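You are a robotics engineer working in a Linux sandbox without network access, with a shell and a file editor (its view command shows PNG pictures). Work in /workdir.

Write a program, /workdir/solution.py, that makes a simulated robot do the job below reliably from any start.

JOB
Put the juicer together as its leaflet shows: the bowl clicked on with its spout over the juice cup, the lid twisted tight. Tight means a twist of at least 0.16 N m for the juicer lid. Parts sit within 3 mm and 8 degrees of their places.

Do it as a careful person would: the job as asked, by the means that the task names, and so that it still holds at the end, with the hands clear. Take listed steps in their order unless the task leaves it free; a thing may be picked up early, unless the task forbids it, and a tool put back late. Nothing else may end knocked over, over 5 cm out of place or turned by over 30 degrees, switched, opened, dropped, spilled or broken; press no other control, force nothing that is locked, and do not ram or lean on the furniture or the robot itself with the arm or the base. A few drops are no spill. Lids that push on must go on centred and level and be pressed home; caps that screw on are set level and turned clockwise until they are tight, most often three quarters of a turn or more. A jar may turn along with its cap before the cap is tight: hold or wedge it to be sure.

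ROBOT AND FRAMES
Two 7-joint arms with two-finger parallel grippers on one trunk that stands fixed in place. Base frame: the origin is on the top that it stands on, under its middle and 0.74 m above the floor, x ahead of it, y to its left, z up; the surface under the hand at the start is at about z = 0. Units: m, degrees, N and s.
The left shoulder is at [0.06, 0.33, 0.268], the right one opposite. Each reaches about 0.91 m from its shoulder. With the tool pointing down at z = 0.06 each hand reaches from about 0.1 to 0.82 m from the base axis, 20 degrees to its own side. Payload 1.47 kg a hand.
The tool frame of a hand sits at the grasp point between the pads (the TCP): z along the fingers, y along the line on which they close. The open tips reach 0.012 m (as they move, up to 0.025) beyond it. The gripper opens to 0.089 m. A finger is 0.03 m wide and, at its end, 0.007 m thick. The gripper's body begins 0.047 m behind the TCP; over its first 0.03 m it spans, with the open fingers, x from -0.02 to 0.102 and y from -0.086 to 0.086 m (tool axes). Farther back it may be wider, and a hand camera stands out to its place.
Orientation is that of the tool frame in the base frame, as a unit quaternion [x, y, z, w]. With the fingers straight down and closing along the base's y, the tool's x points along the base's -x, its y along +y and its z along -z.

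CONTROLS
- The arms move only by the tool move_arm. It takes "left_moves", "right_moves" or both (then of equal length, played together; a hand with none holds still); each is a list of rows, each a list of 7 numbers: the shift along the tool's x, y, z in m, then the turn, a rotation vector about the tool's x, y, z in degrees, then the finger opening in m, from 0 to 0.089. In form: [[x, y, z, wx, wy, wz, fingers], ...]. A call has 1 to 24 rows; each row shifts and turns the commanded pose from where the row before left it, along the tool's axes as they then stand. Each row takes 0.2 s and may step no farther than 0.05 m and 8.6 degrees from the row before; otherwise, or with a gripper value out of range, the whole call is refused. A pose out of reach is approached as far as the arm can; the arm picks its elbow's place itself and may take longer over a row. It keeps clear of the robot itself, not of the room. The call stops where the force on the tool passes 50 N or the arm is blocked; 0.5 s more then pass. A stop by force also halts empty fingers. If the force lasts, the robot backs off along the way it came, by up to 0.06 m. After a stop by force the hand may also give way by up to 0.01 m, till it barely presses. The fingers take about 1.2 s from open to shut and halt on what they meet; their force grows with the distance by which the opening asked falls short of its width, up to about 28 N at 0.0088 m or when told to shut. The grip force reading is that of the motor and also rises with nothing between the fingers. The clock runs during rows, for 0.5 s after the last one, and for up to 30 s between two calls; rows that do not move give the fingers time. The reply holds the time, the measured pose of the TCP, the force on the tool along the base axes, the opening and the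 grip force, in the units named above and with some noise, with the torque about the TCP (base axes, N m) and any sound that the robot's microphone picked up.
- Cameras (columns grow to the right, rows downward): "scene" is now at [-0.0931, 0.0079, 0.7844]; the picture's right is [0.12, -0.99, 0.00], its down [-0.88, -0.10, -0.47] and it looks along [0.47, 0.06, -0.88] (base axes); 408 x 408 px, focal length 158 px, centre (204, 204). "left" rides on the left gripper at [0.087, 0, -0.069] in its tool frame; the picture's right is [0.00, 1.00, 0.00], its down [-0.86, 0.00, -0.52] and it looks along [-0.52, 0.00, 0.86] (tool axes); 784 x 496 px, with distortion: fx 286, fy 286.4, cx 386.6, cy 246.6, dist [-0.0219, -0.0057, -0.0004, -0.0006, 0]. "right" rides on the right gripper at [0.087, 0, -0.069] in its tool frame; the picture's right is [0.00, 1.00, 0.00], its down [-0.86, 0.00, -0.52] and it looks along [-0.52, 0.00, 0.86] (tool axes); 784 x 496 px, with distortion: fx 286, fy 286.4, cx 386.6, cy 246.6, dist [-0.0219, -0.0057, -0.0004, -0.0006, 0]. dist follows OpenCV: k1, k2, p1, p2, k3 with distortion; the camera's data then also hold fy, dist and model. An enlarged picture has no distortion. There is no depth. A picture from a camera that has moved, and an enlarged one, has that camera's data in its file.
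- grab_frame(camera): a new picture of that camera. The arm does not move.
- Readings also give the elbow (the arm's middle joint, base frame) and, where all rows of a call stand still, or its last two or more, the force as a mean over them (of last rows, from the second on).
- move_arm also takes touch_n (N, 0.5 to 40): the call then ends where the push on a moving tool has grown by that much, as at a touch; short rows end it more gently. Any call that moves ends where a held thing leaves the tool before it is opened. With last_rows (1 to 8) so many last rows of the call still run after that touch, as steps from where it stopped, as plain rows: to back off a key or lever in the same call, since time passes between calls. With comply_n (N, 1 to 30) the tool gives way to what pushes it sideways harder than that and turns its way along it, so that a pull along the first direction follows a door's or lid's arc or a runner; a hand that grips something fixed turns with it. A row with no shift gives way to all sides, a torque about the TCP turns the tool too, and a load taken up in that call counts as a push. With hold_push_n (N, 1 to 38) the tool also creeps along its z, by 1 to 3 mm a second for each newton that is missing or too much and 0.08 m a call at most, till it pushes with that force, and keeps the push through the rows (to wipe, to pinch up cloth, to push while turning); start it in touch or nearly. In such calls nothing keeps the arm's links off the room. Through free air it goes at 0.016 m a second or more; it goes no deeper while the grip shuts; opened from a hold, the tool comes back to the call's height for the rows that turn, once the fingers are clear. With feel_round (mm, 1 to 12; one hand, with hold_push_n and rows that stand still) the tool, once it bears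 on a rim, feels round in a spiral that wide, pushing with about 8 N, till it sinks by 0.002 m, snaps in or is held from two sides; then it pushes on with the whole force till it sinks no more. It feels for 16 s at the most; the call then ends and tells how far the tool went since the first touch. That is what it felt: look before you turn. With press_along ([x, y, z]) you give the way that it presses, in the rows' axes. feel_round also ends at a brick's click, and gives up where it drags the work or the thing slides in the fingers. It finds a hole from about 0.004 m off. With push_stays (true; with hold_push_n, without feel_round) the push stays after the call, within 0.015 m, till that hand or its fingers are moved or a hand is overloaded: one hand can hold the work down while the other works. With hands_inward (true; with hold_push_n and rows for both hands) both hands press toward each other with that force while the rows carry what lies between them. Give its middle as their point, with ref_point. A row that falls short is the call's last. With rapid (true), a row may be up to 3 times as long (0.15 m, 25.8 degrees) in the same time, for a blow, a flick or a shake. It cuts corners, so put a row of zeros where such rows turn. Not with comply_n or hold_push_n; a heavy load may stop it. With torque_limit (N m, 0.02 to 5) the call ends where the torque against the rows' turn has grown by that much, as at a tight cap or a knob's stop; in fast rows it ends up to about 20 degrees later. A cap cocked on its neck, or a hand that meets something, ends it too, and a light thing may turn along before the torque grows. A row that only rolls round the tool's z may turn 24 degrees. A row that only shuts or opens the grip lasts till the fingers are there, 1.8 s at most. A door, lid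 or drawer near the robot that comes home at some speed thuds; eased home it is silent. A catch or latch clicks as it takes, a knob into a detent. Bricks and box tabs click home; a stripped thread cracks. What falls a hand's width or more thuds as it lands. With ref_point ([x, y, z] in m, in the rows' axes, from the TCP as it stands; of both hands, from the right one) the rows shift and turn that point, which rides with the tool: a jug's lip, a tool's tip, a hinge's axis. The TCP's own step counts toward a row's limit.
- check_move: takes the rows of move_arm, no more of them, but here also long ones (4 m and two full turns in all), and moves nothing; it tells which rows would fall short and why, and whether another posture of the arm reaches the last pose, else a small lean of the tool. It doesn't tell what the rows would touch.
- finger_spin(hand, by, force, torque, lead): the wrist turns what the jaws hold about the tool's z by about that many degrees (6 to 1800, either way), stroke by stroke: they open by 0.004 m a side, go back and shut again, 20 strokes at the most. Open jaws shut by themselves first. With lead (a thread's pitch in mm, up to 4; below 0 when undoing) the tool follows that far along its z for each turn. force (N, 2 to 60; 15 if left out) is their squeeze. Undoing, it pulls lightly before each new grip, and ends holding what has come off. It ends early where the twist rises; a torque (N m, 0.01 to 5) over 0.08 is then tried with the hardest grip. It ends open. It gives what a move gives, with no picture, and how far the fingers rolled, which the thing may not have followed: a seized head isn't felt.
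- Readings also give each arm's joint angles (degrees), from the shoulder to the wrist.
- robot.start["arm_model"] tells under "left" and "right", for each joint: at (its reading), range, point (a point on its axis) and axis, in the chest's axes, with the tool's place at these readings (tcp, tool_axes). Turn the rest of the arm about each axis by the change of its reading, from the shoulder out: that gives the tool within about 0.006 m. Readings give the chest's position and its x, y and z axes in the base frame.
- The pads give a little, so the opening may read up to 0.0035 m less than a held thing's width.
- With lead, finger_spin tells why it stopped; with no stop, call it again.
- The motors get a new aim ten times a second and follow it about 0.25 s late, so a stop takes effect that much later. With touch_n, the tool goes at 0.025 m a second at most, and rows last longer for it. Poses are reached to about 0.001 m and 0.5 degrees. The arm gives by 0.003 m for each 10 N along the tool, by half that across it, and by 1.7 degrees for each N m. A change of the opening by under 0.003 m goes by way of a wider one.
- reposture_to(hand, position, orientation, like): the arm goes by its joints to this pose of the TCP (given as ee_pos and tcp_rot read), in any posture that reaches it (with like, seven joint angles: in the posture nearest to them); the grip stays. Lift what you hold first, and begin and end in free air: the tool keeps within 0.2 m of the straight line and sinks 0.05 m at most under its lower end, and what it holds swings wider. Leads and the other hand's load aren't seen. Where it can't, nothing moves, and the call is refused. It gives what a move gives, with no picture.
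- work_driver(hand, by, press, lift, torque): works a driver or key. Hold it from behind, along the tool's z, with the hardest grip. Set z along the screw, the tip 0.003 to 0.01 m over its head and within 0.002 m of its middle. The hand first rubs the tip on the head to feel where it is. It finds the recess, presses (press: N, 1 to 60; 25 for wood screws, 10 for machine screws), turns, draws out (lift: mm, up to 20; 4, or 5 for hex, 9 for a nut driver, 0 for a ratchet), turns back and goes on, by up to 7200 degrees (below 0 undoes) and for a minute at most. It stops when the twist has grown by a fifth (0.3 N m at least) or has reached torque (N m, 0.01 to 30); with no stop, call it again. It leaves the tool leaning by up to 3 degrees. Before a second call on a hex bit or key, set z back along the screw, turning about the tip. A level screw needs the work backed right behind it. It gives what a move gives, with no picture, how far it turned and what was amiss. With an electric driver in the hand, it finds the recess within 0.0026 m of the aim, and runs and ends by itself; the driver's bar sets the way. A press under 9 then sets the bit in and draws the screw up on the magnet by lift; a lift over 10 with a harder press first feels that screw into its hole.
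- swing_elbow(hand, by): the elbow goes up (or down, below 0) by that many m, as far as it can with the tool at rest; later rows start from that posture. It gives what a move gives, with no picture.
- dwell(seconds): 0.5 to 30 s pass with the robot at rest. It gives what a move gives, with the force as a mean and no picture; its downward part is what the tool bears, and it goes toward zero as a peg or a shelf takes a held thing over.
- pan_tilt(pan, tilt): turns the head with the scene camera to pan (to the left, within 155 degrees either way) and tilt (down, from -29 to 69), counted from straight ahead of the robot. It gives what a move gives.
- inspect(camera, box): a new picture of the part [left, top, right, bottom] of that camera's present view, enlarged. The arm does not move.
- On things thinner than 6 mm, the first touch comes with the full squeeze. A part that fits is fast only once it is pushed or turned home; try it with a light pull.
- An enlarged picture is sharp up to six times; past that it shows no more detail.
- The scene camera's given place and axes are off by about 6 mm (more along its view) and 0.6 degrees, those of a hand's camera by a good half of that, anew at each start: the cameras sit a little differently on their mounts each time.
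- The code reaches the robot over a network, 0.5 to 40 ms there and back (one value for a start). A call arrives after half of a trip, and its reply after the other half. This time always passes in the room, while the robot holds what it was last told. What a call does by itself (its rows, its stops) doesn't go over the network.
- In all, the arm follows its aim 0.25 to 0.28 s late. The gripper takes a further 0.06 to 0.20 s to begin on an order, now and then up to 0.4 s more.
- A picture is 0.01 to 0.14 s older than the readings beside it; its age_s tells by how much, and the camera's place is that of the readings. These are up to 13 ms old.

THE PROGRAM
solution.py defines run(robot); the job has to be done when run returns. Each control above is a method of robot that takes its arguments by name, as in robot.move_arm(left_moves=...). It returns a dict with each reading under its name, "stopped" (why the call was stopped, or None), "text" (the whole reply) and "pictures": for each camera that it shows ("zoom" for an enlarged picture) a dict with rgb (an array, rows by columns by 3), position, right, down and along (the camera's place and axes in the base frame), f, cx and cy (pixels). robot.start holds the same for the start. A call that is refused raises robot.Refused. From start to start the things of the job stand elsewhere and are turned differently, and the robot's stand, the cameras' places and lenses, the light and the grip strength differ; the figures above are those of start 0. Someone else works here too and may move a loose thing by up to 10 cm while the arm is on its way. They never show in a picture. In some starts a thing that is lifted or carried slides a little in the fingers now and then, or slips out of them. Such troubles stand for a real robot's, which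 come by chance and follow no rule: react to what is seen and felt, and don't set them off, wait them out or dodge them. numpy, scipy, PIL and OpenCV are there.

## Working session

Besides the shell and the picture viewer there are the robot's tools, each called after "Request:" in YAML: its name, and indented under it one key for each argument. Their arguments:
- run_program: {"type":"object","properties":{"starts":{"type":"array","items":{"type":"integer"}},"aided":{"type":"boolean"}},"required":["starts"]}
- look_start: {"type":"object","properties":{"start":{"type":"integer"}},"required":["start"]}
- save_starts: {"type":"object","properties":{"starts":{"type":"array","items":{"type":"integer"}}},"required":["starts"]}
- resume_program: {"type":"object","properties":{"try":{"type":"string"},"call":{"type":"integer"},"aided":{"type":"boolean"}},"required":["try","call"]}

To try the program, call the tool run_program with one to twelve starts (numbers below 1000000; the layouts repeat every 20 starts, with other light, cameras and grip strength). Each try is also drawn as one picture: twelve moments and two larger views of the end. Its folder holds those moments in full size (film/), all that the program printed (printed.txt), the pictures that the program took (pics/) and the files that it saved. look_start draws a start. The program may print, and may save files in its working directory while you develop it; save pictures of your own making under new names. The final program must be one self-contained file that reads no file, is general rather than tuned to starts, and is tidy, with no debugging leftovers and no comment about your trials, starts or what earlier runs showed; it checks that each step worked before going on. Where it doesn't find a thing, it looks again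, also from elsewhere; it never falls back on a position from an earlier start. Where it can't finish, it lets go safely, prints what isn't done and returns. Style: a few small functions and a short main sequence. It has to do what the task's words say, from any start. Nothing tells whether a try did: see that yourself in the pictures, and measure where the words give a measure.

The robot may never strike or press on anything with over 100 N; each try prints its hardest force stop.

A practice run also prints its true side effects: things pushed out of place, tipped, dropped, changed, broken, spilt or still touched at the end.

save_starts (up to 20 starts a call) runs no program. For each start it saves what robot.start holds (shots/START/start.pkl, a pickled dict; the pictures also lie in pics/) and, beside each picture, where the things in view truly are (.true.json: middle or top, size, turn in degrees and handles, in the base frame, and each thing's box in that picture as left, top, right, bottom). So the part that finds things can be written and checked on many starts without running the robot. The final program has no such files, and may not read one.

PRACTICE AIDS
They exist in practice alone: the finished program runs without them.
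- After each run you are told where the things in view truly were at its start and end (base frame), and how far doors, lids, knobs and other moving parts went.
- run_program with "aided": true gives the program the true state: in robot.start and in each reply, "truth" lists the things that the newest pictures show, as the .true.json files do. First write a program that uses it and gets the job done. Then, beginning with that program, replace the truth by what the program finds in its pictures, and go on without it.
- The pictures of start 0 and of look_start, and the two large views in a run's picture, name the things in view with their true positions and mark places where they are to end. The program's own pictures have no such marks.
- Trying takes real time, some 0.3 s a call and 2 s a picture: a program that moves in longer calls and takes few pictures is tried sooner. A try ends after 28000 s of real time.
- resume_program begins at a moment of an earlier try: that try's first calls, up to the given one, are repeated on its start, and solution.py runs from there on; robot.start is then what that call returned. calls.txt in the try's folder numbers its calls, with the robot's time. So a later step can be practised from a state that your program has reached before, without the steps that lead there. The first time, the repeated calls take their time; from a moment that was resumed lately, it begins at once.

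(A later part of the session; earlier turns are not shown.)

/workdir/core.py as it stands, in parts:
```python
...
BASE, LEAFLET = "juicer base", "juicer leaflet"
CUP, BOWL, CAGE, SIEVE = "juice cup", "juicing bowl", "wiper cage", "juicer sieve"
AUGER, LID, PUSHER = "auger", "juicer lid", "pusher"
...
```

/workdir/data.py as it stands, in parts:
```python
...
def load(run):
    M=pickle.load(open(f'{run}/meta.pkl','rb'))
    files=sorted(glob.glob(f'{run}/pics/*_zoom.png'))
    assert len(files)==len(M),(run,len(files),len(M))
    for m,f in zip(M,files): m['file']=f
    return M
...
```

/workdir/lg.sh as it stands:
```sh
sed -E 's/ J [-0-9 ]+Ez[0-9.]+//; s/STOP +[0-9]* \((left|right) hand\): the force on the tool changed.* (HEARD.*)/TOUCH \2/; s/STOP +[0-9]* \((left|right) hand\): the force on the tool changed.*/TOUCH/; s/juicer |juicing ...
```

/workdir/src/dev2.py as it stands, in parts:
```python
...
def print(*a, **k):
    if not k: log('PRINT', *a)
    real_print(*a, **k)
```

```bash
cd /workdir; cp -r src src_v4; grep -h END runs/028*/log.txt; W=170 bash lg.sh runs/028_start7 | awk '/PLAN lid/{f=1} f' | grep -vE " pick \(|let_go" | sed -n 8,50p
```

```text
END  cup 1.3/-0 t0 bowl 1.0/-0 t0 dy1 cage 0.9/-0 t0 ieve 2.3/-0 t0 uger 0.4/-0 t0  lid 0.4/-0 t0 sher 1.0/-0 t0
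END  cup 1.4/0 t0 bowl 1.7/0 t0 dy-1 cage 0.6/0 t0 ieve 1.6/0 t0 uger 0.6/0 t0  lid 0.6/0 t0 sher 1.4/0 t0
END  cup 0.9/0 t0 bowl 1.1/0 t0 dy-1 cage 1.6/0 t0 ieve 2.6/0 t0 uger 0.7/0 t0  lid 0.7/0 t0 sher 0.7/0 t0
END  cup 0.6/0 t0 bowl 0.9/0 t0 dy-1 cage 0.6/0 t0 ieve 1.6/0 t0 uger 0.4/0 t0  lid 0.4/1 t0 sher 1.2/1 t0
END  cup 1.5/0 t0 bowl 1.1/0 t0 dy-1 cage 1.4/0 t0 ieve 1.1/0 t0 uger 0.1/0 t0  lid 0.1/1 t0 sher 1.5/1 t0
END  cup 1.9/0 t0 bowl 0.7/0 t0 dy-1 cage 0.9/0 t0 ieve 2.1/0 t0 uger 0.1/0 t0  lid 0.1/1 t0 sher 0.1/1 t0
END  cup 1.3/0 t0 bowl 0.8/0 t0 dy2 cage 0.5/0 t0 ieve 1.8/0 t0 uger 1.2/0 t0  lid 0.5/0 t0 sher 0.5/0 t0
213 364s l lower>size_up>travel (227.7 42.5 275.7 y-119 t0.1) F [0.8, -0.4, -0.2] Tz -0.03 w45.2  
  JUICER True d(-1.8 0.1 0.0) dy1.6 Tt0 [0.66, 0.71, 0.67]
215 366s l lower>travel (162.2 130.6 277.4 y-119 t0.1) F [0.0, 0.1, -0.3] Tz 0.02 w45.2  
216 367s l lower>travel>lift_elbow (162.5 130.3 277.3 y-119 t0.1) F [0.6, -0.3, -1.8] Tz 0.02 w45.2  
  LOAD lid (162.7 130.9 214.4 y-29 t0.5) d(-0.1 -0.4 -0.6) Tt0 [0.82, 0.82, 0.86] slid 0.7
218 369s l lower (161.0 130.5 255.9 y-119 t0.5) F [0.2, -0.3, -0.1] Tz -0.03 w45.2  
  LOAD lid (161.2 130.2 192.8 y-29 t0.2) d(0.3 -0.6 -1.2) Tt0 [0.84, 0.84, 0.84] slid 0.4
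220 370s l lower (162.0 130.9 253.9 y-119 t0.4) F [-0.1, 0.0, -1.0] Tz 0.0 w45.2  
221 372s l lower (161.1 130.7 242.2 y-119 t0.6) F [-0.3, -0.2, -1.2] Tz -0.01 w45.2  
222 374s l press (162.4 130.3 239.8 y-119 t0.5) F [6.1, -0.6, 2.6] Tz 0.0 w45.2  
223 375s l tighten>press (162.5 130.3 239.5 y-131 t0.3) F [0.9, -2.3, 2.5] Tz 0.04 w45.2  
224 376s l tighten>press (162.3 130.4 239.3 y-143 t0.2) F [-2.6, 3.8, 5.8] Tz 0.03 w45.2  HEARD pop
225 377s l tighten>click>press (162.3 130.5 239.1 y-143 t0.3) F [2.7, 1.0, 9.1] Tz 0.01 w45.2  
226 379s l tighten>click>press (162.3 130.5 239.1 y-143 t0.3) F [-2.2, 1.5, 10.1] Tz -0.03 w45.2  
227 380s l tighten>click>press (162.3 130.5 239.1 y-144 t0.3) F [-1.8, 0.4, 10.2] Tz -0.02 w45.2  
228 382s l tighten>click>press (162.2 130.6 239.1 y-144 t0.4) F [1.8, -1.6, 8.6] Tz 0.0 w45.2  
229 384s l tighten>click>press (161.8 130.2 239.0 y-143 t0.4) F [2.8, 1.6, 8.5] Tz -0.05 w45.2  
230 385s l tighten>click>press (162.2 129.4 239.3 y-144 t0.0) F [-1.2, 3.4, 7.8] Tz -0.01 w45.2  
231 387s l tighten>click>press (162.6 129.7 239.3 y-144 t0.2) F [-4.7, 1.1, 8.1] Tz -0.06 w45.2  
232 388s l tighten>click>press (163.1 130.9 239.0 y-143 t0.4) F [-5.4, -0.7, 10.2] Tz -0.02 w45.2  
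233 390s l tighten>click>press (162.7 131.9 239.2 y-143 t0.4) F [-1.4, -4.5, 9.0] Tz 0.02 w45.2  
234 392s l tighten>click>press (161.7 131.6 239.3 y-143 t0.6) F [4.7, 0.1, 10.0] Tz 0.01 w45.2  
235 393s l tighten>click>press (160.5 129.9 238.9 y-143 t0.5) F [4.8, 3.7, 10.4] Tz -0.02 w45.2  
236 395s l tighten>click>press (161.3 129.5 239.1 y-143 t0.1) F [1.2, 5.9, 9.7] Tz -0.01 w45.2  
237 396s l tighten>click>press (163.4 128.4 239.5 y-143 t0.6) F [-4.5, 3.2, 9.2] Tz 0.03 w45.2  
PRINT the bowl does not click; trying again
  ON lid ('(-1.0 -1.7 3.0 y0 t0.1)', 'd(-0.7 -0.8 -1.0) Tt0', True) [0.56, 0.92, 0.92]
PLAN lid left 0 (162.4 129.2 176.0 y51 t0.1) lean 0
243 404s l pick>travel (163.0 128.5 307.9 y121 t0.3) F [-0.9, -0.1, 0.4] Tz -0.04 w70.7  
  SIGHT lid (162.5 130.0 176.3 y51 t0.0) d(-0.5 -0.0 -0.7) Tt0 [0.94, 0.94, 0.95, 0.95]
248 411s l pick>fingers (162.7 130.1 239.4 y121 t0.1) F [-0.6, -0.8, 0.6] Tz 0.01 w46.0  
249 413s l press (162.7 130.1 239.4 y121 t0.1) F [-0.3, 1.9, 4.4] Tz 0.0 w46.0  
250 414s l click>press (162.8 130.0 239.4 y121 t0.1) F [-1.6, 4.7, 10.9] Tz -0.01 w46.0  
251 416s l click>press (162.7 130.1 239.4 y121 t0.2) F [-3.0, 2.3, 12.1] Tz -0.01 w46.0  
252 418s l click>press (162.8 130.1 239.3 y121 t0.3) F [-1.8, -2.7, 10.0] Tz 0.03 w46.0  
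253 419s l click>press (162.7 130.1 239.3 y121 t0.3) F [4.2, -0.9, 10.3] Tz -0.02 w46.0  
254 421s l click>press (162.6 130.0 239.3 y121 t0.2) F [4.1, 3.6, 10.4] Tz 0.0 w46.0  
255 422s l click>press (162.7 129.8 239.3 y121 t0.3) F [0.5, 5.1, 10.7] Tz -0.04 w46.0  
256 424s l click>press (162.9 129.8 239.3 y121 t0.3) F [-2.5, 3.9, 9.9] Tz 0.01 w46.0  
257 425s l click>press (163.1 130.2 239.3 y121 t0.5) F [-4.9, -2.6, 11.3] Tz 0.0 w46.0  
258 427s l click>press (163.4 131.1 239.3 y121 t0.6) F [-0.7, -5.0, 9.3] Tz 0.02 w46.0  
259 428s l click>press (162.3 131.0 239.1 y121 t0.3) F [3.3, 0.1, 9.4] Tz 0.03 w46.0  
260 430s l click>press (161.0 130.3 239.5 y121 t0.5) F [5.4, 3.5, 8.8] Tz 0.0 w46.0  
```

```bash
cd /workdir && W=200 bash lg.sh runs/028_start17 | awk '/PLAN pusher/{f=1} f' | grep -vE "park|let_go" | sed -n 1,48p
```

```text
PLAN pusher left 0 (596.5 440.9 -0.5 y-147 t0.0) lean 10
246 391s l pick>travel (457.1 307.3 203.2 y-123 t6.7) F [0.4, -0.5, 0.3] Tz 0.01 w72.6  
247 395s l pick>travel (585.0 452.8 421.4 y-47 t10.1) F [-0.5, 0.2, 0.6] Tz -0.04 w72.6  
248 397s l pick>travel (586.9 452.8 150.4 y-47 t10.2) F [0.5, -0.1, -0.2] Tz 0.0 w72.6  
  SIGHT pusher (598.2 442.3 -0.5 y-147 t0.0) d(0.2 -0.7 -0.5) Tt0 [0.92, 0.92, 0.91, 0.91]
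250 398s l pick (587.4 453.5 151.0 y-47 t10.1) F [-0.6, 0.1, -0.3] Tz 0.05 w72.6  
251 400s l pick (591.7 449.3 117.1 y-47 t10.1) F [-0.3, 0.0, 0.3] Tz -0.02 w72.6  
252 402s l pick (594.1 444.9 88.1 y-47 t10.3) F [-0.9, -0.6, 0.8] Tz 0.01 w72.6 STOP  5 (left hand): the force on the tool passed its limit at 50 N (the readings are from after the  
PRINT the fingers met something at the pusher; trying again
  FIND pusher 0 0.43 (598.1 443.7 -0.7 y-164 t0.0) d(0.1 0.7 -0.7) Tt0
    EXAM pusher 0.51 (597.8 443.1 0.4 y-55 t0.0) d(-0.2 0.1 0.4) Tt0
PLAN pusher left 0 (598.2 442.3 -0.5 y-147 t0.0) lean 10
263 417s l pick>travel (585.2 457.1 421.0 y124 t9.9) F [-0.3, -0.2, 0.2] Tz 0.0 w72.6 STOP  14 (left hand): the force on the tool passed its limit at 50 N (the readings are from after the 
PRINT the left hand did not get through; trying again
  FIND pusher 0 0.42 (597.5 443.4 -0.4 y94 t0.0) d(-0.5 0.4 -0.4) Tt0
    EXAM pusher 0.50 (597.5 442.6 0.3 y-80 t0.0) d(-0.5 -0.4 0.3) Tt0
PLAN pusher left 0 (598.2 442.3 -0.5 y-147 t0.0) lean 10
273 427s l pick>travel (584.2 426.8 421.0 y-120 t11.3) F [-29.5, -2.1, -2.9] Tz -1.41 w70.7  
274 428s l pick>travel (587.4 428.3 418.3 y-120 t14.6) F [-1.2, 1.4, 6.9] Tz -0.03 w72.9 STOP  3 (left hand): the force on the tool passed its limit at 50 N (the readings are from after the  
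PRINT the left hand did not get through; trying again
  FIND pusher 0 0.42 (597.8 443.5 -2.9 y107 t0.0) d(-0.2 0.5 -2.9) Tt0
    EXAM pusher 0.52 (598.2 442.9 -2.2 y-55 t0.0) d(0.2 -0.1 -2.2) Tt0
PLAN pusher left 0 (598.2 442.3 -0.5 y-147 t0.0) lean 10
283 438s l pick>travel (581.9 445.5 422.1 y64 t9.9) F [-28.0, 15.9, -1.4] Tz 0.04 w68.4  
284 439s l pick>travel (586.6 439.0 412.6 y63 t12.4) F [-12.9, 3.4, 8.1] Tz -0.03 w73.0 STOP  3 (left hand): the force on the tool passed its limit at 53 N (the readings are from after the  
PRINT the left hand did not get through; trying again
  FIND pusher 0 0.43 (597.1 443.0 0.5 y-71 t0.0) d(-0.9 0.0 0.5) Tt0
    EXAM pusher 0.50 (597.7 442.8 -0.4 y-56 t0.0) d(-0.3 -0.2 -0.4) Tt0
PLAN pusher left 1 (598.2 442.3 -0.5 y-147 t0.0) lean 50
293 448s l pick>travel (534.4 428.1 153.2 y-168 t49.8) F [-0.2, 0.0, -0.4] Tz -0.03 w73.0  
294 449s l pick>travel (535.4 428.0 121.7 y-168 t49.9) F [0.5, -0.1, 0.1] Tz 0.0 w73.0  
  SIGHT pusher (597.7 441.8 -0.5 y-147 t0.0) d(-0.3 -1.2 -0.5) Tt0 [0.9, 0.89, 0.9, 0.9]
296 450s l pick (534.1 427.8 119.9 y-168 t49.9) F [0.8, 0.5, 0.0] Tz 0.03 w73.0  
297 452s l pick (560.3 434.5 97.9 y-167 t49.9) F [-1.3, 0.3, 0.0] Tz -0.01 w73.0  
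298 454s l pick (585.6 439.0 75.3 y-167 t49.9) F [-0.5, -0.2, -0.3] Tz -0.03 w73.0  
299 456s l pick>fingers (585.7 439.1 75.3 y-168 t49.9) F [-1.0, 0.2, 0.2] Tz -0.01 w48.5  
300 457s l  (584.5 439.2 95.2 y-168 t49.9) F [0.6, 1.0, -0.3] Tz 0.02 w48.5  
PRINT the pusher needs another grip; trying again
301 458s l rest_load>put_down>travel (584.7 439.3 101.7 y-168 t49.9) F [-0.2, -0.7, -0.5] Tz -0.03 w48.5  
302 462s l rest_load>put_down>travel (203.4 200.1 102.5 y70 t50.2) F [-0.3, -0.1, -0.6] Tz 0.0 w48.5  
  LOAD pusher (197.9 184.8 26.1 y90 t2.7) d(-0.7 -0.5 -0.9) Tt0 [0.43, 0.65, 0.47] slid 4.3
304 464s l rest_load>put_down (205.1 199.8 94.2 y70 t47.5) F [-0.7, -0.2, -0.8] Tz -0.02 w48.5  
305 466s l rest_load>put_down (205.9 200.8 76.3 y70 t47.5) F [0.6, -0.2, 0.6] Tz 0.01 w48.5 TOUCH
PLAN pusher left 0 (201.5 189.0 -0.8 y90 t0.2) lean 10
315 479s l pick>travel (211.5 202.4 151.8 y-140 t9.7) F [0.7, -0.3, -0.1] Tz -0.01 w72.2  
316 479s l pick>travel>lift_elbow (211.5 202.4 151.8 y-140 t9.8) F [0.3, -0.7, -0.2] Tz 0.02 w72.2  
  SIGHT pusher (202.1 190.3 -0.1 y90 t0.0) d(-0.9 -0.7 -0.1) Tt0 [0.91, 0.91, 0.91, 0.91]
318 481s l pick (214.4 199.8 151.6 y-140 t10.5) F [-0.5, -0.2, 0.1] Tz -0.01 w72.2  
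```

```bash
cd /workdir && W=170 bash lg.sh runs/028_start7 | awk '/^260 /{f=1} f' | sed -n 1,42p; python - <<'EOF'
from data import *
for m in load('runs/028_start7'):
    if 210<m['n']<310:
        t=m['truth']; print(m['n'],m['stack'][-30:],[(n[-4:],t[n]['centre'],t[n]['foot_top_z'][0],t[n]['yaw'],t[n]['tilt']) for n in (BASE,BOWL,LID)])
EOF
```

```text
260 430s l click>press (161.0 130.3 239.5 y121 t0.5) F [5.4, 3.5, 8.8] Tz 0.0 w46.0  
261 432s l click>press (162.0 129.2 239.6 y121 t0.3) F [0.9, 7.3, 8.6] Tz -0.06 w46.0  
262 433s l click>press (164.0 128.4 239.8 y121 t0.2) F [-3.0, 4.3, 10.3] Tz -0.07 w46.0  
PRINT the bowl does not click; trying again
263 435s l let_go>fingers (164.1 129.2 239.9 y121 t0.3) F [0.1, 0.1, 0.2] Tz -0.02 w52.5  
264 437s l let_go>fingers (164.0 129.2 239.8 y121 t0.3) F [-0.6, -0.7, 0.1] Tz -0.02 w62.4  
265 438s l let_go (164.7 128.6 295.3 y121 t0.4) F [0.2, -0.1, -0.6] Tz 0.02 w62.4  
  ON lid ('(0.6 -1.1 4.1 y-0 t0.0)', 'd(-0.1 0.8 -0.9) Tt0', True) [0.95, 0.94, 0.94]
PLAN lid left 0 (163.0 130.8 177.1 y51 t0.0) lean 0
268 440s l pick>travel (162.4 131.2 309.5 y121 t0.2) F [-0.6, -0.3, -0.1] Tz 0.0 w71.1  
  SIGHT lid (163.2 130.7 177.3 y51 t0.0) d(0.2 0.7 -0.7) Tt0 [0.94, 0.94, 0.94, 0.95]
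270 441s l pick (162.4 131.2 309.5 y121 t0.2) F [0.1, -0.2, 0.8] Tz 0.01 w71.1  
271 443s l pick (163.0 130.0 274.4 y121 t0.3) F [-0.9, 0.3, 0.5] Tz 0.0 w71.1  
272 445s l pick (162.9 130.8 239.4 y121 t0.2) F [-0.9, -0.7, -0.6] Tz -0.01 w71.1  
273 447s l pick>fingers (163.1 130.9 239.6 y121 t0.2) F [0.8, 0.7, 1.2] Tz -0.01 w45.8  
274 448s l press (163.2 131.3 238.7 y121 t0.4) F [-1.4, 5.9, 4.7] Tz -0.04 w45.8  HEARD snap
275 450s l tighten>press (163.4 131.4 238.5 y109 t0.4) F [-0.6, 0.9, 3.2] Tz -0.03 w45.8  
276 450s l tighten>press (163.5 131.4 238.2 y97 t0.4) F [-1.0, 1.9, 4.6] Tz 0.02 w45.8  
277 451s l tighten>press (163.4 131.5 238.0 y85 t0.3) F [1.4, 2.5, 6.0] Tz 0.05 w45.8  
278 452s l tighten>press (163.5 131.5 237.8 y73 t0.4) F [-0.8, -1.6, 4.3] Tz 0.02 w45.8  
279 453s l tighten>press (163.6 131.4 237.5 y61 t0.3) F [2.9, 3.2, 3.6] Tz 0.0 w45.8  
280 454s l tighten>press (163.5 131.6 237.2 y49 t0.3) F [0.0, -2.1, 3.6] Tz 0.06 w45.8  
281 455s l tighten>press (163.6 131.5 237.0 y37 t0.3) F [1.5, -0.3, 3.6] Tz 0.05 w45.8  
282 456s l tighten>press (163.7 131.4 236.7 y25 t0.4) F [-1.3, -3.1, 3.2] Tz 0.04 w45.8  
283 457s l tighten>press (163.9 131.2 236.3 y13 t0.4) F [0.0, 1.0, 4.3] Tz 0.04 w45.8  
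284 458s l tighten>press (163.9 131.2 236.0 y1 t0.4) F [-0.7, -2.8, 3.4] Tz -0.02 w45.8  
285 459s l tighten>press (164.0 130.9 235.8 y-11 t0.3) F [-1.0, 0.1, 4.7] Tz 0.03 w45.8  
286 460s l tighten>press (164.0 130.9 235.5 y-23 t0.2) F [-0.4, -2.1, 4.2] Tz 0.13 w45.8  
287 462s l tighten>fingers (163.9 130.8 235.5 y-23 t0.1) F [0.2, -0.8, 0.4] Tz 0.01 w71.0  
288 466s l tighten (163.5 131.0 232.8 y97 t0.2) F [-0.1, -0.4, -0.6] Tz -0.03 w71.0  
289 468s l tighten>fingers (163.4 131.8 232.8 y97 t0.2) F [-0.5, 0.9, 0.4] Tz 0.01 w45.5  
290 469s l tighten>press (163.5 131.8 232.7 y93 t0.3) F [-1.7, -1.2, 5.3] Tz 0.23 w45.5  
291 471s l tighten>press (163.6 131.8 232.7 y89 t0.4) F [-2.4, 2.5, 7.1] Tz 0.24 w45.5  
292 472s l tighten>press (163.6 131.9 232.6 y85 t0.5) F [-1.6, -2.8, 5.0] Tz 0.32 w45.5  
293 474s l let_go>fingers (163.6 131.9 232.5 y85 t0.5) F [-0.1, -0.3, 0.7] Tz -0.02 w51.7  
294 475s l let_go>fingers (163.6 131.9 232.5 y85 t0.5) F [-0.7, 0.2, 0.9] Tz 0.01 w61.5  
295 476s l let_go (162.9 133.0 290.1 y84 t0.5) F [0.3, -0.7, 0.0] Tz -0.04 w61.5  
  ON lid ('(1.2 -1.1 0.1 y0 t0.1)', 'd(0.3 0.2 0.1) Tt0', True) [0.92, 0.91, 0.91]
PRINT the lid is in place
PLAN pusher left 0 (235.0 444.7 -0.7 y-116 t0.0) lean 0
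298 481s l pick>travel (236.7 444.8 154.9 y-147 t0.1) F [-0.5, -0.2, 0.4] Tz 0.03 w72.9  
299 483s l pick>travel>lift_elbow (236.9 444.4 155.6 y-147 t0.3) F [0.8, 0.4, 0.1] Tz -0.02 w72.9  
214 lower>size_up>look>picture [('base', [0.191, 0.107, 0.066], 0.0, 49.0, 0), ('bowl', [0.194, 0.131, 0.143], 0.1, 51.0, 0), (' lid', [0.228, 0.043, 0.25], 0.213, -94.0, 0)]
217 lower>see_load>look>picture [('base', [0.191, 0.107, 0.066], 0.0, 49.0, 0), ('bowl', [0.194, 0.131, 0.143], 0.1, 51.0, 0), (' lid', [0.163, 0.131, 0.252], 0.215, -94.0, 0)]
219 lower>see_load>look>picture [('base', [0.191, 0.107, 0.066], 0.0, 49.0, 0), ('bowl', [0.194, 0.131, 0.143], 0.1, 51.0, 0), (' lid', [0.161, 0.131, 0.231], 0.193, -94.0, 0)]
241 eck>see_on_juicer>look>picture [('base', [0.191, 0.107, 0.066], 0.0, 49.0, 0), ('bowl', [0.194, 0.129, 0.143], 0.1, 51.0, 0), (' lid', [0.163, 0.13, 0.214], 0.177, -118.0, 0)]
244 pick>sight>look>picture [('base', [0.191, 0.107, 0.066], 0.0, 49.0, 0), ('bowl', [0.194, 0.129, 0.143], 0.1, 51.0, 0), (' lid', [0.163, 0.13, 0.214], 0.177, -118.0, 0)]
266 eck>see_on_juicer>look>picture [('base', [0.191, 0.107, 0.066], 0.0, 49.0, 0), ('bowl', [0.194, 0.13, 0.144], 0.101, 51.0, 0), (' lid', [0.163, 0.13, 0.215], 0.178, -118.0, 0)]
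269 pick>sight>look>picture [('base', [0.191, 0.107, 0.066], 0.0, 49.0, 0), ('bowl', [0.194, 0.13, 0.144], 0.101, 51.0, 0), (' lid', [0.163, 0.13, 0.215], 0.178, -118.0, 0)]
296 eck>see_on_juicer>look>picture [('base', [0.191, 0.107, 0.066], 0.0, 49.0, 0), ('bowl', [0.194, 0.13, 0.143], 0.1, 51.0, 0), (' lid', [0.163, 0.131, 0.21], 0.173, 87.0, 0)]
300 pick>sight>look>picture [('base', [0.191, 0.107, 0.066], 0.0, 49.0, 0), ('bowl', [0.194, 0.13, 0.143], 0.1, 51.0, 0), (' lid', [0.163, 0.131, 0.21], 0.173, 87.0, 0)]
307 lower>size_up>look>picture [('base', [0.191, 0.107, 0.066], 0.0, 49.0, 0), ('bowl', [0.194, 0.13, 0.143], 0.1, 51.0, 0), (' lid', [0.163, 0.131, 0.21], 0.173, 87.0, 0)]
309 lower>see_load>look>picture [('base', [0.191, 0.107, 0.066], 0.0, 49.0, 0), ('bowl', [0.194, 0.13, 0.143], 0.1, 51.0, 0), (' lid', [0.163, 0.131, 0.21], 0.173, 87.0, 0)]
```

```bash
cd /workdir && ls && wc -l src/*.py && cat src/a_geom.py src/b_parts.py
```

```text
body.py
build_aided.sh
cal.pkl
core.py
data.py
dev.sh
dump.py
ed.py
ev.sh
fake.py
lg.sh
lib.sh
lib0.py
mont.py
ov.py
pics
pp.sh
rect.py
runs
rz.py
sets.pkl
shots
sift.pkl
sift.py
sm.sh
solution.py
src
src_v1
src_v2
src_v3
src_v4
start0
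t1.py
t10.py
t11.py
t12.py
t13.py
t14.py
t15.py
t16.py
t17.py
t18.py
t19.py
t2.py
t20.py
t21.py
t22.py
t23.py
t24.py
t25.py
t26.py
t3.py
t4.py
t5.py
t6.py
t7.py
t8.py
t9.py
v
vis.py
x1.py
  109 src/a_geom.py
   53 src/aided.py
  159 src/b_parts.py
  192 src/c_vision.py
  197 src/d_find.py
   57 src/dev.py
   49 src/dev2.py
  257 src/e_arm.py
  517 src/f_job.py
   20 src/z_main.py
 1610 total
"""Puts the juicer together in the leaflet's order, guided by the hand cameras and by touch.

Lengths are in m and angles in radians. A pose is a 4 x 4 matrix in the robot's base frame.
A part's frame lies in the middle of its foot, with z up its axis.
"""
from contextlib import suppress
from dataclasses import dataclass, replace
from functools import cached_property
from itertools import product

import cv2
import numpy as np
from scipy.ndimage import maximum_filter1d
from scipy.spatial.transform import Rotation, Slerp

DEG = np.pi / 180


class Mishap(Exception):
    """Something went wrong that another attempt can make good."""


class Trouble(Exception):
    """The job cannot be finished."""


# ---------------------------------------------------------------- poses

def pose_of(x=0.0, y=0.0, z=0.0, turn=(0.0, 0.0, 0.0)):
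    """A pose, or many where arrays are given."""
    turn = Rotation.from_rotvec(np.array(turn, float)).as_matrix()
    pose = np.zeros(np.broadcast(x, y, z, turn[..., 0, 0]).shape + (4, 4))
    pose[..., :3, :3] = turn
    pose[..., 0, 3], pose[..., 1, 3], pose[..., 2, 3], pose[..., 3, 3] = x, y, z, 1
    return pose


def spin(angle):
    return pose_of(turn=np.multiply.outer(angle, [0, 0, 1]))


def lean(angle):
    return pose_of(turn=np.multiply.outer(angle, [0, 1, 0]))


def raised(pose, by):
    return pose_of(z=by) @ pose


def backed(pose, by):
    """A tool pose drawn back along the fingers."""
    return pose @ pose_of(z=-by)


def apply(pose, points):
    return points @ pose[..., :3, :3].swapaxes(-1, -2) + pose[..., None, :3, 3]


def turn_of(pose):
    return Rotation.from_matrix(pose[:3, :3]).as_rotvec()


def yaw_of(pose):
    return np.arctan2(pose[..., 1, 0] - pose[..., 0, 1], pose[..., 0, 0] + pose[..., 1, 1])


def upright(pose):
    """The same place and heading, standing straight on the table."""
    return pose_of(*pose[:2, 3]) @ spin(yaw_of(pose))


def facing(pose, heading):
    return pose @ spin(heading - yaw_of(pose))


def tilt_of(pose):
    return np.arccos(np.clip(pose[..., 2, 2], -1, 1))


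def gap(one, other):
    return np.linalg.norm(one[..., :3, 3] - other[..., :3, 3], axis=-1)


def unit(vectors):
    return vectors / (np.linalg.norm(vectors, axis=-1, keepdims=True) + 1e-12)


def ramp(values, low, high):
    return np.clip((values - low) / (high - low), 0, 1)


def wrap(angle):
    return (angle + np.pi) % (2 * np.pi) - np.pi


def grid(*axes):
    return np.stack(np.meshgrid(*axes), -1).reshape(-1, len(axes))


def span(reach, step):
    return np.arange(-reach, reach + 1e-9, step)


inv = np.linalg.inv
DOWN = lean(np.pi)
TURNS = spin(np.arange(0, 360, 10) * DEG)
RANDOM = np.random.default_rng(0)


# ---------------------------------------------------------------- the things

@dataclass
class Shape:
    """What a thing looks like, in its own frame."""
    height: float
    bulk: list          # cylinders (x, y, radius, top) to keep clear of
    tubes: list         # opaque tubes round the axis (outer radius, inner radius, bottom, top)
    rings: list         # level circles (radius, z[, y])
    rods: list = ()     # round walls (from, to, radius, radius), seen as two straight edges
    lines: list = ()    # straight edges (from, to)
    marks: list = ()    # circles (colour, radius, z[, y[, x]]) that show the thing's colours
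    lying: float = 0.0  # the tilt of its axis where it lies on its side


@dataclass
class Site:
    """A place where the fingers can close on a part."""
    z: float            # how far up the part the finger tips lie
    width: float
    leans: tuple        # angles between the fingers and the part's axis, in degrees; 0 is from its top
    wall: float = 0.0   # radius of the wall that is pinched; 0 for a grip across the middle

    @property
    def opening(self):
        return self.width + 0.025


@dataclass
class Step:
    """Where a part goes, in the frame of the juicer's base, and how it is held."""
    seat: tuple         # the place of its foot in the end
    top: float          # height of the juicer that its foot has to pass over
    gate: float         # height of its foot at the narrowest opening on its way down
    rest: float         # height that its foot has to come down to while it is held
    sites: list         # it is put in by the first; the others serve to stand it up


BASE, LEAFLET = "juicer base", "juicer leaflet"
CUP, BOWL, CAGE, SIEVE = "juice cup", "juicing bowl", "wiper cage", "juicer sieve"
AUGER, LID, PUSHER = "auger", "juicer lid", "pusher"

SEARCH_ORDER = LEAFLET, BASE, LID, CAGE, CUP, AUGER, BOWL, SIEVE, PUSHER

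CARD_FRONT, CARD_RIDGE, CARD_BACK, CARD_SIDE, CARD_HEIGHT = -0.0965, 0.049, 0.0965, 0.21, 0.263
CARD = [(CARD_FRONT, CARD_SIDE, 0), (CARD_RIDGE, CARD_SIDE, CARD_HEIGHT),
        (CARD_RIDGE, -CARD_SIDE, CARD_HEIGHT), (CARD_FRONT, -CARD_SIDE, 0)]

PLATE = [(0.0354, -0.06, 0.0082), (0.0354, -0.1354, 0.0082), (-0.0354, -0.1354, 0.0082), (-0.0354, -0.06, 0.0082)]

# The bowl's spout and handle, as rods (from, to, radius).
FITTINGS = [((0, -0.063, 0.0188), (0, -0.087, 0.0172), 0.009), ((0.082, 0, 0.03), (0.082, 0, 0.05), 0.006),
            ((0.06, 0, 0.064), (0.077, 0, 0.0585), 0.006), ((0.06, 0, 0.016), (0.077, 0, 0.0215), 0.006),
            ((0.055, 0, 0.015), (0.055, 0, 0.062), 0.007), ((0, -0.087, 0.0172), (0, -0.097, 0.0115), 0.009)]

SHAPES = {
    LEAFLET: Shape(
        CARD_HEIGHT, [], tubes=[], rings=[], lines=[(CARD[i - 1], CARD[i]) for i in range(4)],
        marks=[("white", 0, CARD_HEIGHT * t, y, CARD_FRONT + t * (CARD_RIDGE - CARD_FRONT))
               for t in (0.1, 0.5, 0.9) for y in (-0.19, 0, 0.19)]),
    BASE: Shape(
        0.131, [(0, 0, 0.063, 0.106), (0, 0, 0.007, 0.131), (0, -0.1, 0.045, 0.013)],
        tubes=[(0.063, 0, 0, 0.016), (0.061, 0, 0, 0.06), (0.0585, 0, 0, 0.09), (0.0566, 0.052, 0, 0.1035), (0.0566, 0, 0, 0.1)],
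        rings=[(0.0566, 0.1053), (0.0546, 0.1053), (0.0526, 0.1038), (0.0521, 0.1006), (0.0047, 0.131), (0.0061, 0.1298),
               (0.063, 0.0155), (0.0293, 0.0128, -0.1), (0.0317, 0.013, -0.1)],
        lines=list(zip(PLATE, PLATE[1:])),
        marks=[("green", 0.045, 0.105), ("green", 0.063, 0.03), ("green", 0.028, 0.013, -0.1), ("green", 0.015, 0.01, -0.1)]),
    CUP: Shape(
        0.066, [(0, 0, 0.027, 0.066)],
        tubes=[(0.027, 0, 0, 0.065)],
        rings=[(0.027, 0.066), (0.024, 0.066), (0.027, 0.001)],
        rods=[((0, 0, 0), (0, 0, 0.066), 0.027, 0.027)],
        marks=[("yellow", 0.027, 0.02), ("yellow", 0.027, 0.045), ("yellow", 0.02, 0.066), ("yellow", 0.02, 0)],
        lying=90 * DEG),
    BOWL: Shape(
        0.085, [(0, 0, 0.053, 0.085), (0.062, 0, 0.011, 0.075), (0.079, 0, 0.011, 0.075),
                (0, -0.065, 0.014, 0.035), (0, -0.088, 0.012, 0.03)],
        tubes=[(0.052, 0.049, 0, 0.085), (0.052, 0.007, 0, 0.003)],
        rings=[(0.052, 0.085), (0.049, 0.085), (0.052, 0.0), (0.049, 0.004), (0.007, 0.003)],
        rods=[((0, 0, 0), (0, 0, 0.085), 0.052, 0.052), *((*ends, radius, radius) for *ends, radius in FITTINGS[:3])],
        marks=[("dark", 0.03, 0.004), ("dark", 0.003, 0.019, -0.07), ("dark", 0.003, 0.015, -0.086),
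               ("dark", 0.002, 0.062, 0, 0.068), ("dark", 0.002, 0.04, 0, 0.082)],
        lying=90 * DEG),
    CAGE: Shape(
        0.076, [(0, 0, 0.048, 0.076)],
        tubes=[(0.048, 0.0445, 0.065, 0.076), (0.048, 0.0445, 0, 0.008)],
        rings=[(radius, z) for radius in (0.048, 0.0445) for z in (0.001, 0.008, 0.065, 0.076)],
        marks=[("orange", radius, z) for radius in (0.048, 0.0445) for z in (0.004, 0.07)],
        lying=90 * DEG),
    SIEVE: Shape(
        0.078, [(0, 0, 0.0435, 0.078)],
        tubes=[(0.0435, 0.04, 0.069, 0.078), (0.030, 0.026, 0, 0.008), (0.031, 0.028, 0.012, 0.025),
               (0.035, 0.0315, 0.03, 0.045), (0.039, 0.0355, 0.05, 0.064)],
        rings=[(0.0435, 0.078), (0.040, 0.078), (0.0435, 0.069), (0.0403, 0.069), (0.030, 0.0), (0.026, 0.0), (0.0268, 0.009)],
        rods=[((0, 0, 0.006), (0, 0, 0.069), 0.029, 0.0415)],
        marks=[("dark", 0.0435, 0.073), ("dark", 0.04, 0.073), ("dark", 0.030, 0.003), ("dark", 0.026, 0.003)],
        lying=79 * DEG),
    AUGER: Shape(
        0.078, [(0, 0, 0.027, 0.065), (0, 0, 0.009, 0.078)],
        tubes=[(0.020, 0, 0, 0.064), (0.027, 0, 0.052, 0.057), (0.009, 0, 0, 0.0765)],
        rings=[(0.009, 0.0772), (0.020, 0.0645), (0.0271, 0.0572), (0.0212, 0.0)],
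        rods=[((0, 0, 0.064), (0, 0, 0.078), 0.009, 0.009), ((0, 0, 0), (0, 0, 0.056), 0.0215, 0.0265)],
        marks=[("brown", 0.023, 0.061), ("brown", 0.024, 0.035), ("brown", 0.022, 0.015), ("brown", 0.015, 0)],
        lying=84 * DEG),
    LID: Shape(
        0.074, [(0, 0, 0.056, 0.016), (0, 0, 0.023, 0.074)],
        tubes=[(0.056, 0, 0, 0.0135), (0.023, 0, 0, 0.073)],
        rings=[(0.023, 0.074), (0.020, 0.0735), (0.056, 0.0145), (0.056, 0.0)],
        rods=[((0, 0, 0.016), (0, 0, 0.074), 0.023, 0.023)],
        marks=[("green", 0.05, 0.015), ("green", 0.035, 0.015), ("green", 0.023, 0.06), ("green", 0.048, 0)],
        lying=119 * DEG),
    PUSHER: Shape(
        0.076, [(0, 0, 0.0245, 0.076)],
        tubes=[(0.019, 0, 0.002, 0.06), (0.0245, 0, 0.0605, 0.073)],
        rings=[(0.0245, 0.073), (0.0215, 0.076), (0.0245, 0.0605), (0.019, 0.002)],
        rods=[((0, 0, 0), (0, 0, 0.06), 0.019, 0.019), ((0, 0, 0.06), (0, 0, 0.073), 0.0245, 0.0245)],
        marks=[("dark", 0.018, 0.076), ("dark", 0.019, 0.04), ("dark", 0.019, 0.015), ("dark", 0.013, 0)],
        lying=85 * DEG),
}

STRAIGHT, SLANTED, FROM_FOOT = (0, 10), (30, 40, 50, 60, 75, 90), (110, 125, 135, 150)
RIM, FOOT_RIM = (35, 45, 55), (125, 135, 145)

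STEPS = {
    CUP: Step((0, -0.1, 0.009), 0.013, 0.013, 0.009,
              [Site(0.044, 0.053, STRAIGHT), Site(0.035, 0.053, SLANTED + FROM_FOOT)]),
    BOWL: Step((0, 0, 0.100), 0.131, 0.131, 0.100,
               [Site(0.060, 0.0055, STRAIGHT, 0.0505), Site(0.063, 0.007, RIM, 0.0505)]),
    CAGE: Step((0, 0, 0.104), 0.185, 0.185, 0.135,
               [Site(0.062, 0.006, STRAIGHT, 0.046), Site(0.059, 0.006, RIM, 0.046), Site(0.016, 0.006, FOOT_RIM, 0.046)]),
    SIEVE: Step((0, 0, 0.104), 0.185, 0.185, 0.135,
                [Site(0.065, 0.006, STRAIGHT, 0.0415), Site(0.062, 0.006, RIM, 0.0415), Site(0.013, 0.007, FOOT_RIM, 0.028)]),
    AUGER: Step((0, 0, 0.104), 0.185, 0.131, 0.104,
                [Site(0.067, 0.0175, STRAIGHT), Site(0.05, 0.052, SLANTED), Site(0.02, 0.047, FROM_FOOT)]),
    LID: Step((0, 0, 0.173), 0.185, 0.185, 0.177,
              [Site(0.039, 0.046, STRAIGHT), Site(0.052, 0.046, SLANTED), Site(0.010, 0.005, FOOT_RIM, 0.0545)]),
    PUSHER: Step((0, 0, 0.187), 0.247, 0.247, 0.187,
                 [Site(0.062, 0.048, STRAIGHT), Site(0.066, 0.048, SLANTED), Site(0.018, 0.038, FROM_FOOT)]),
}


def crown(name):
    """What shows of a part once it is in the juicer."""
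    shape = SHAPES[name]
    if name not in (CAGE, AUGER, PUSHER):
        return shape
    return replace(shape, rods=(), rings=[ring for ring in shape.rings if ring[1] > 0.055],
                   marks=[mark for mark in shape.marks if mark[2] > 0.055])


def hull(name):
    """Points round a thing, in its own frame."""
    if name == LEAFLET:
        return np.array([*CARD, (CARD_BACK, CARD_SIDE, 0), (CARD_BACK, -CARD_SIDE, 0)])
    around = [(np.cos(angle), np.sin(angle)) for angle in np.arange(0, 360, 20) * DEG]
    points = [(radius * c, radius * s, z) for radius, _, *ends in SHAPES[name].tubes for z in ends for c, s in around]
    points += [(x + radius * c, y + radius * s, z)
               for x, y, radius, top in SHAPES[name].bulk if x or y for z in (0, top) for c, s in around[::3]]
    return np.array(points)
```

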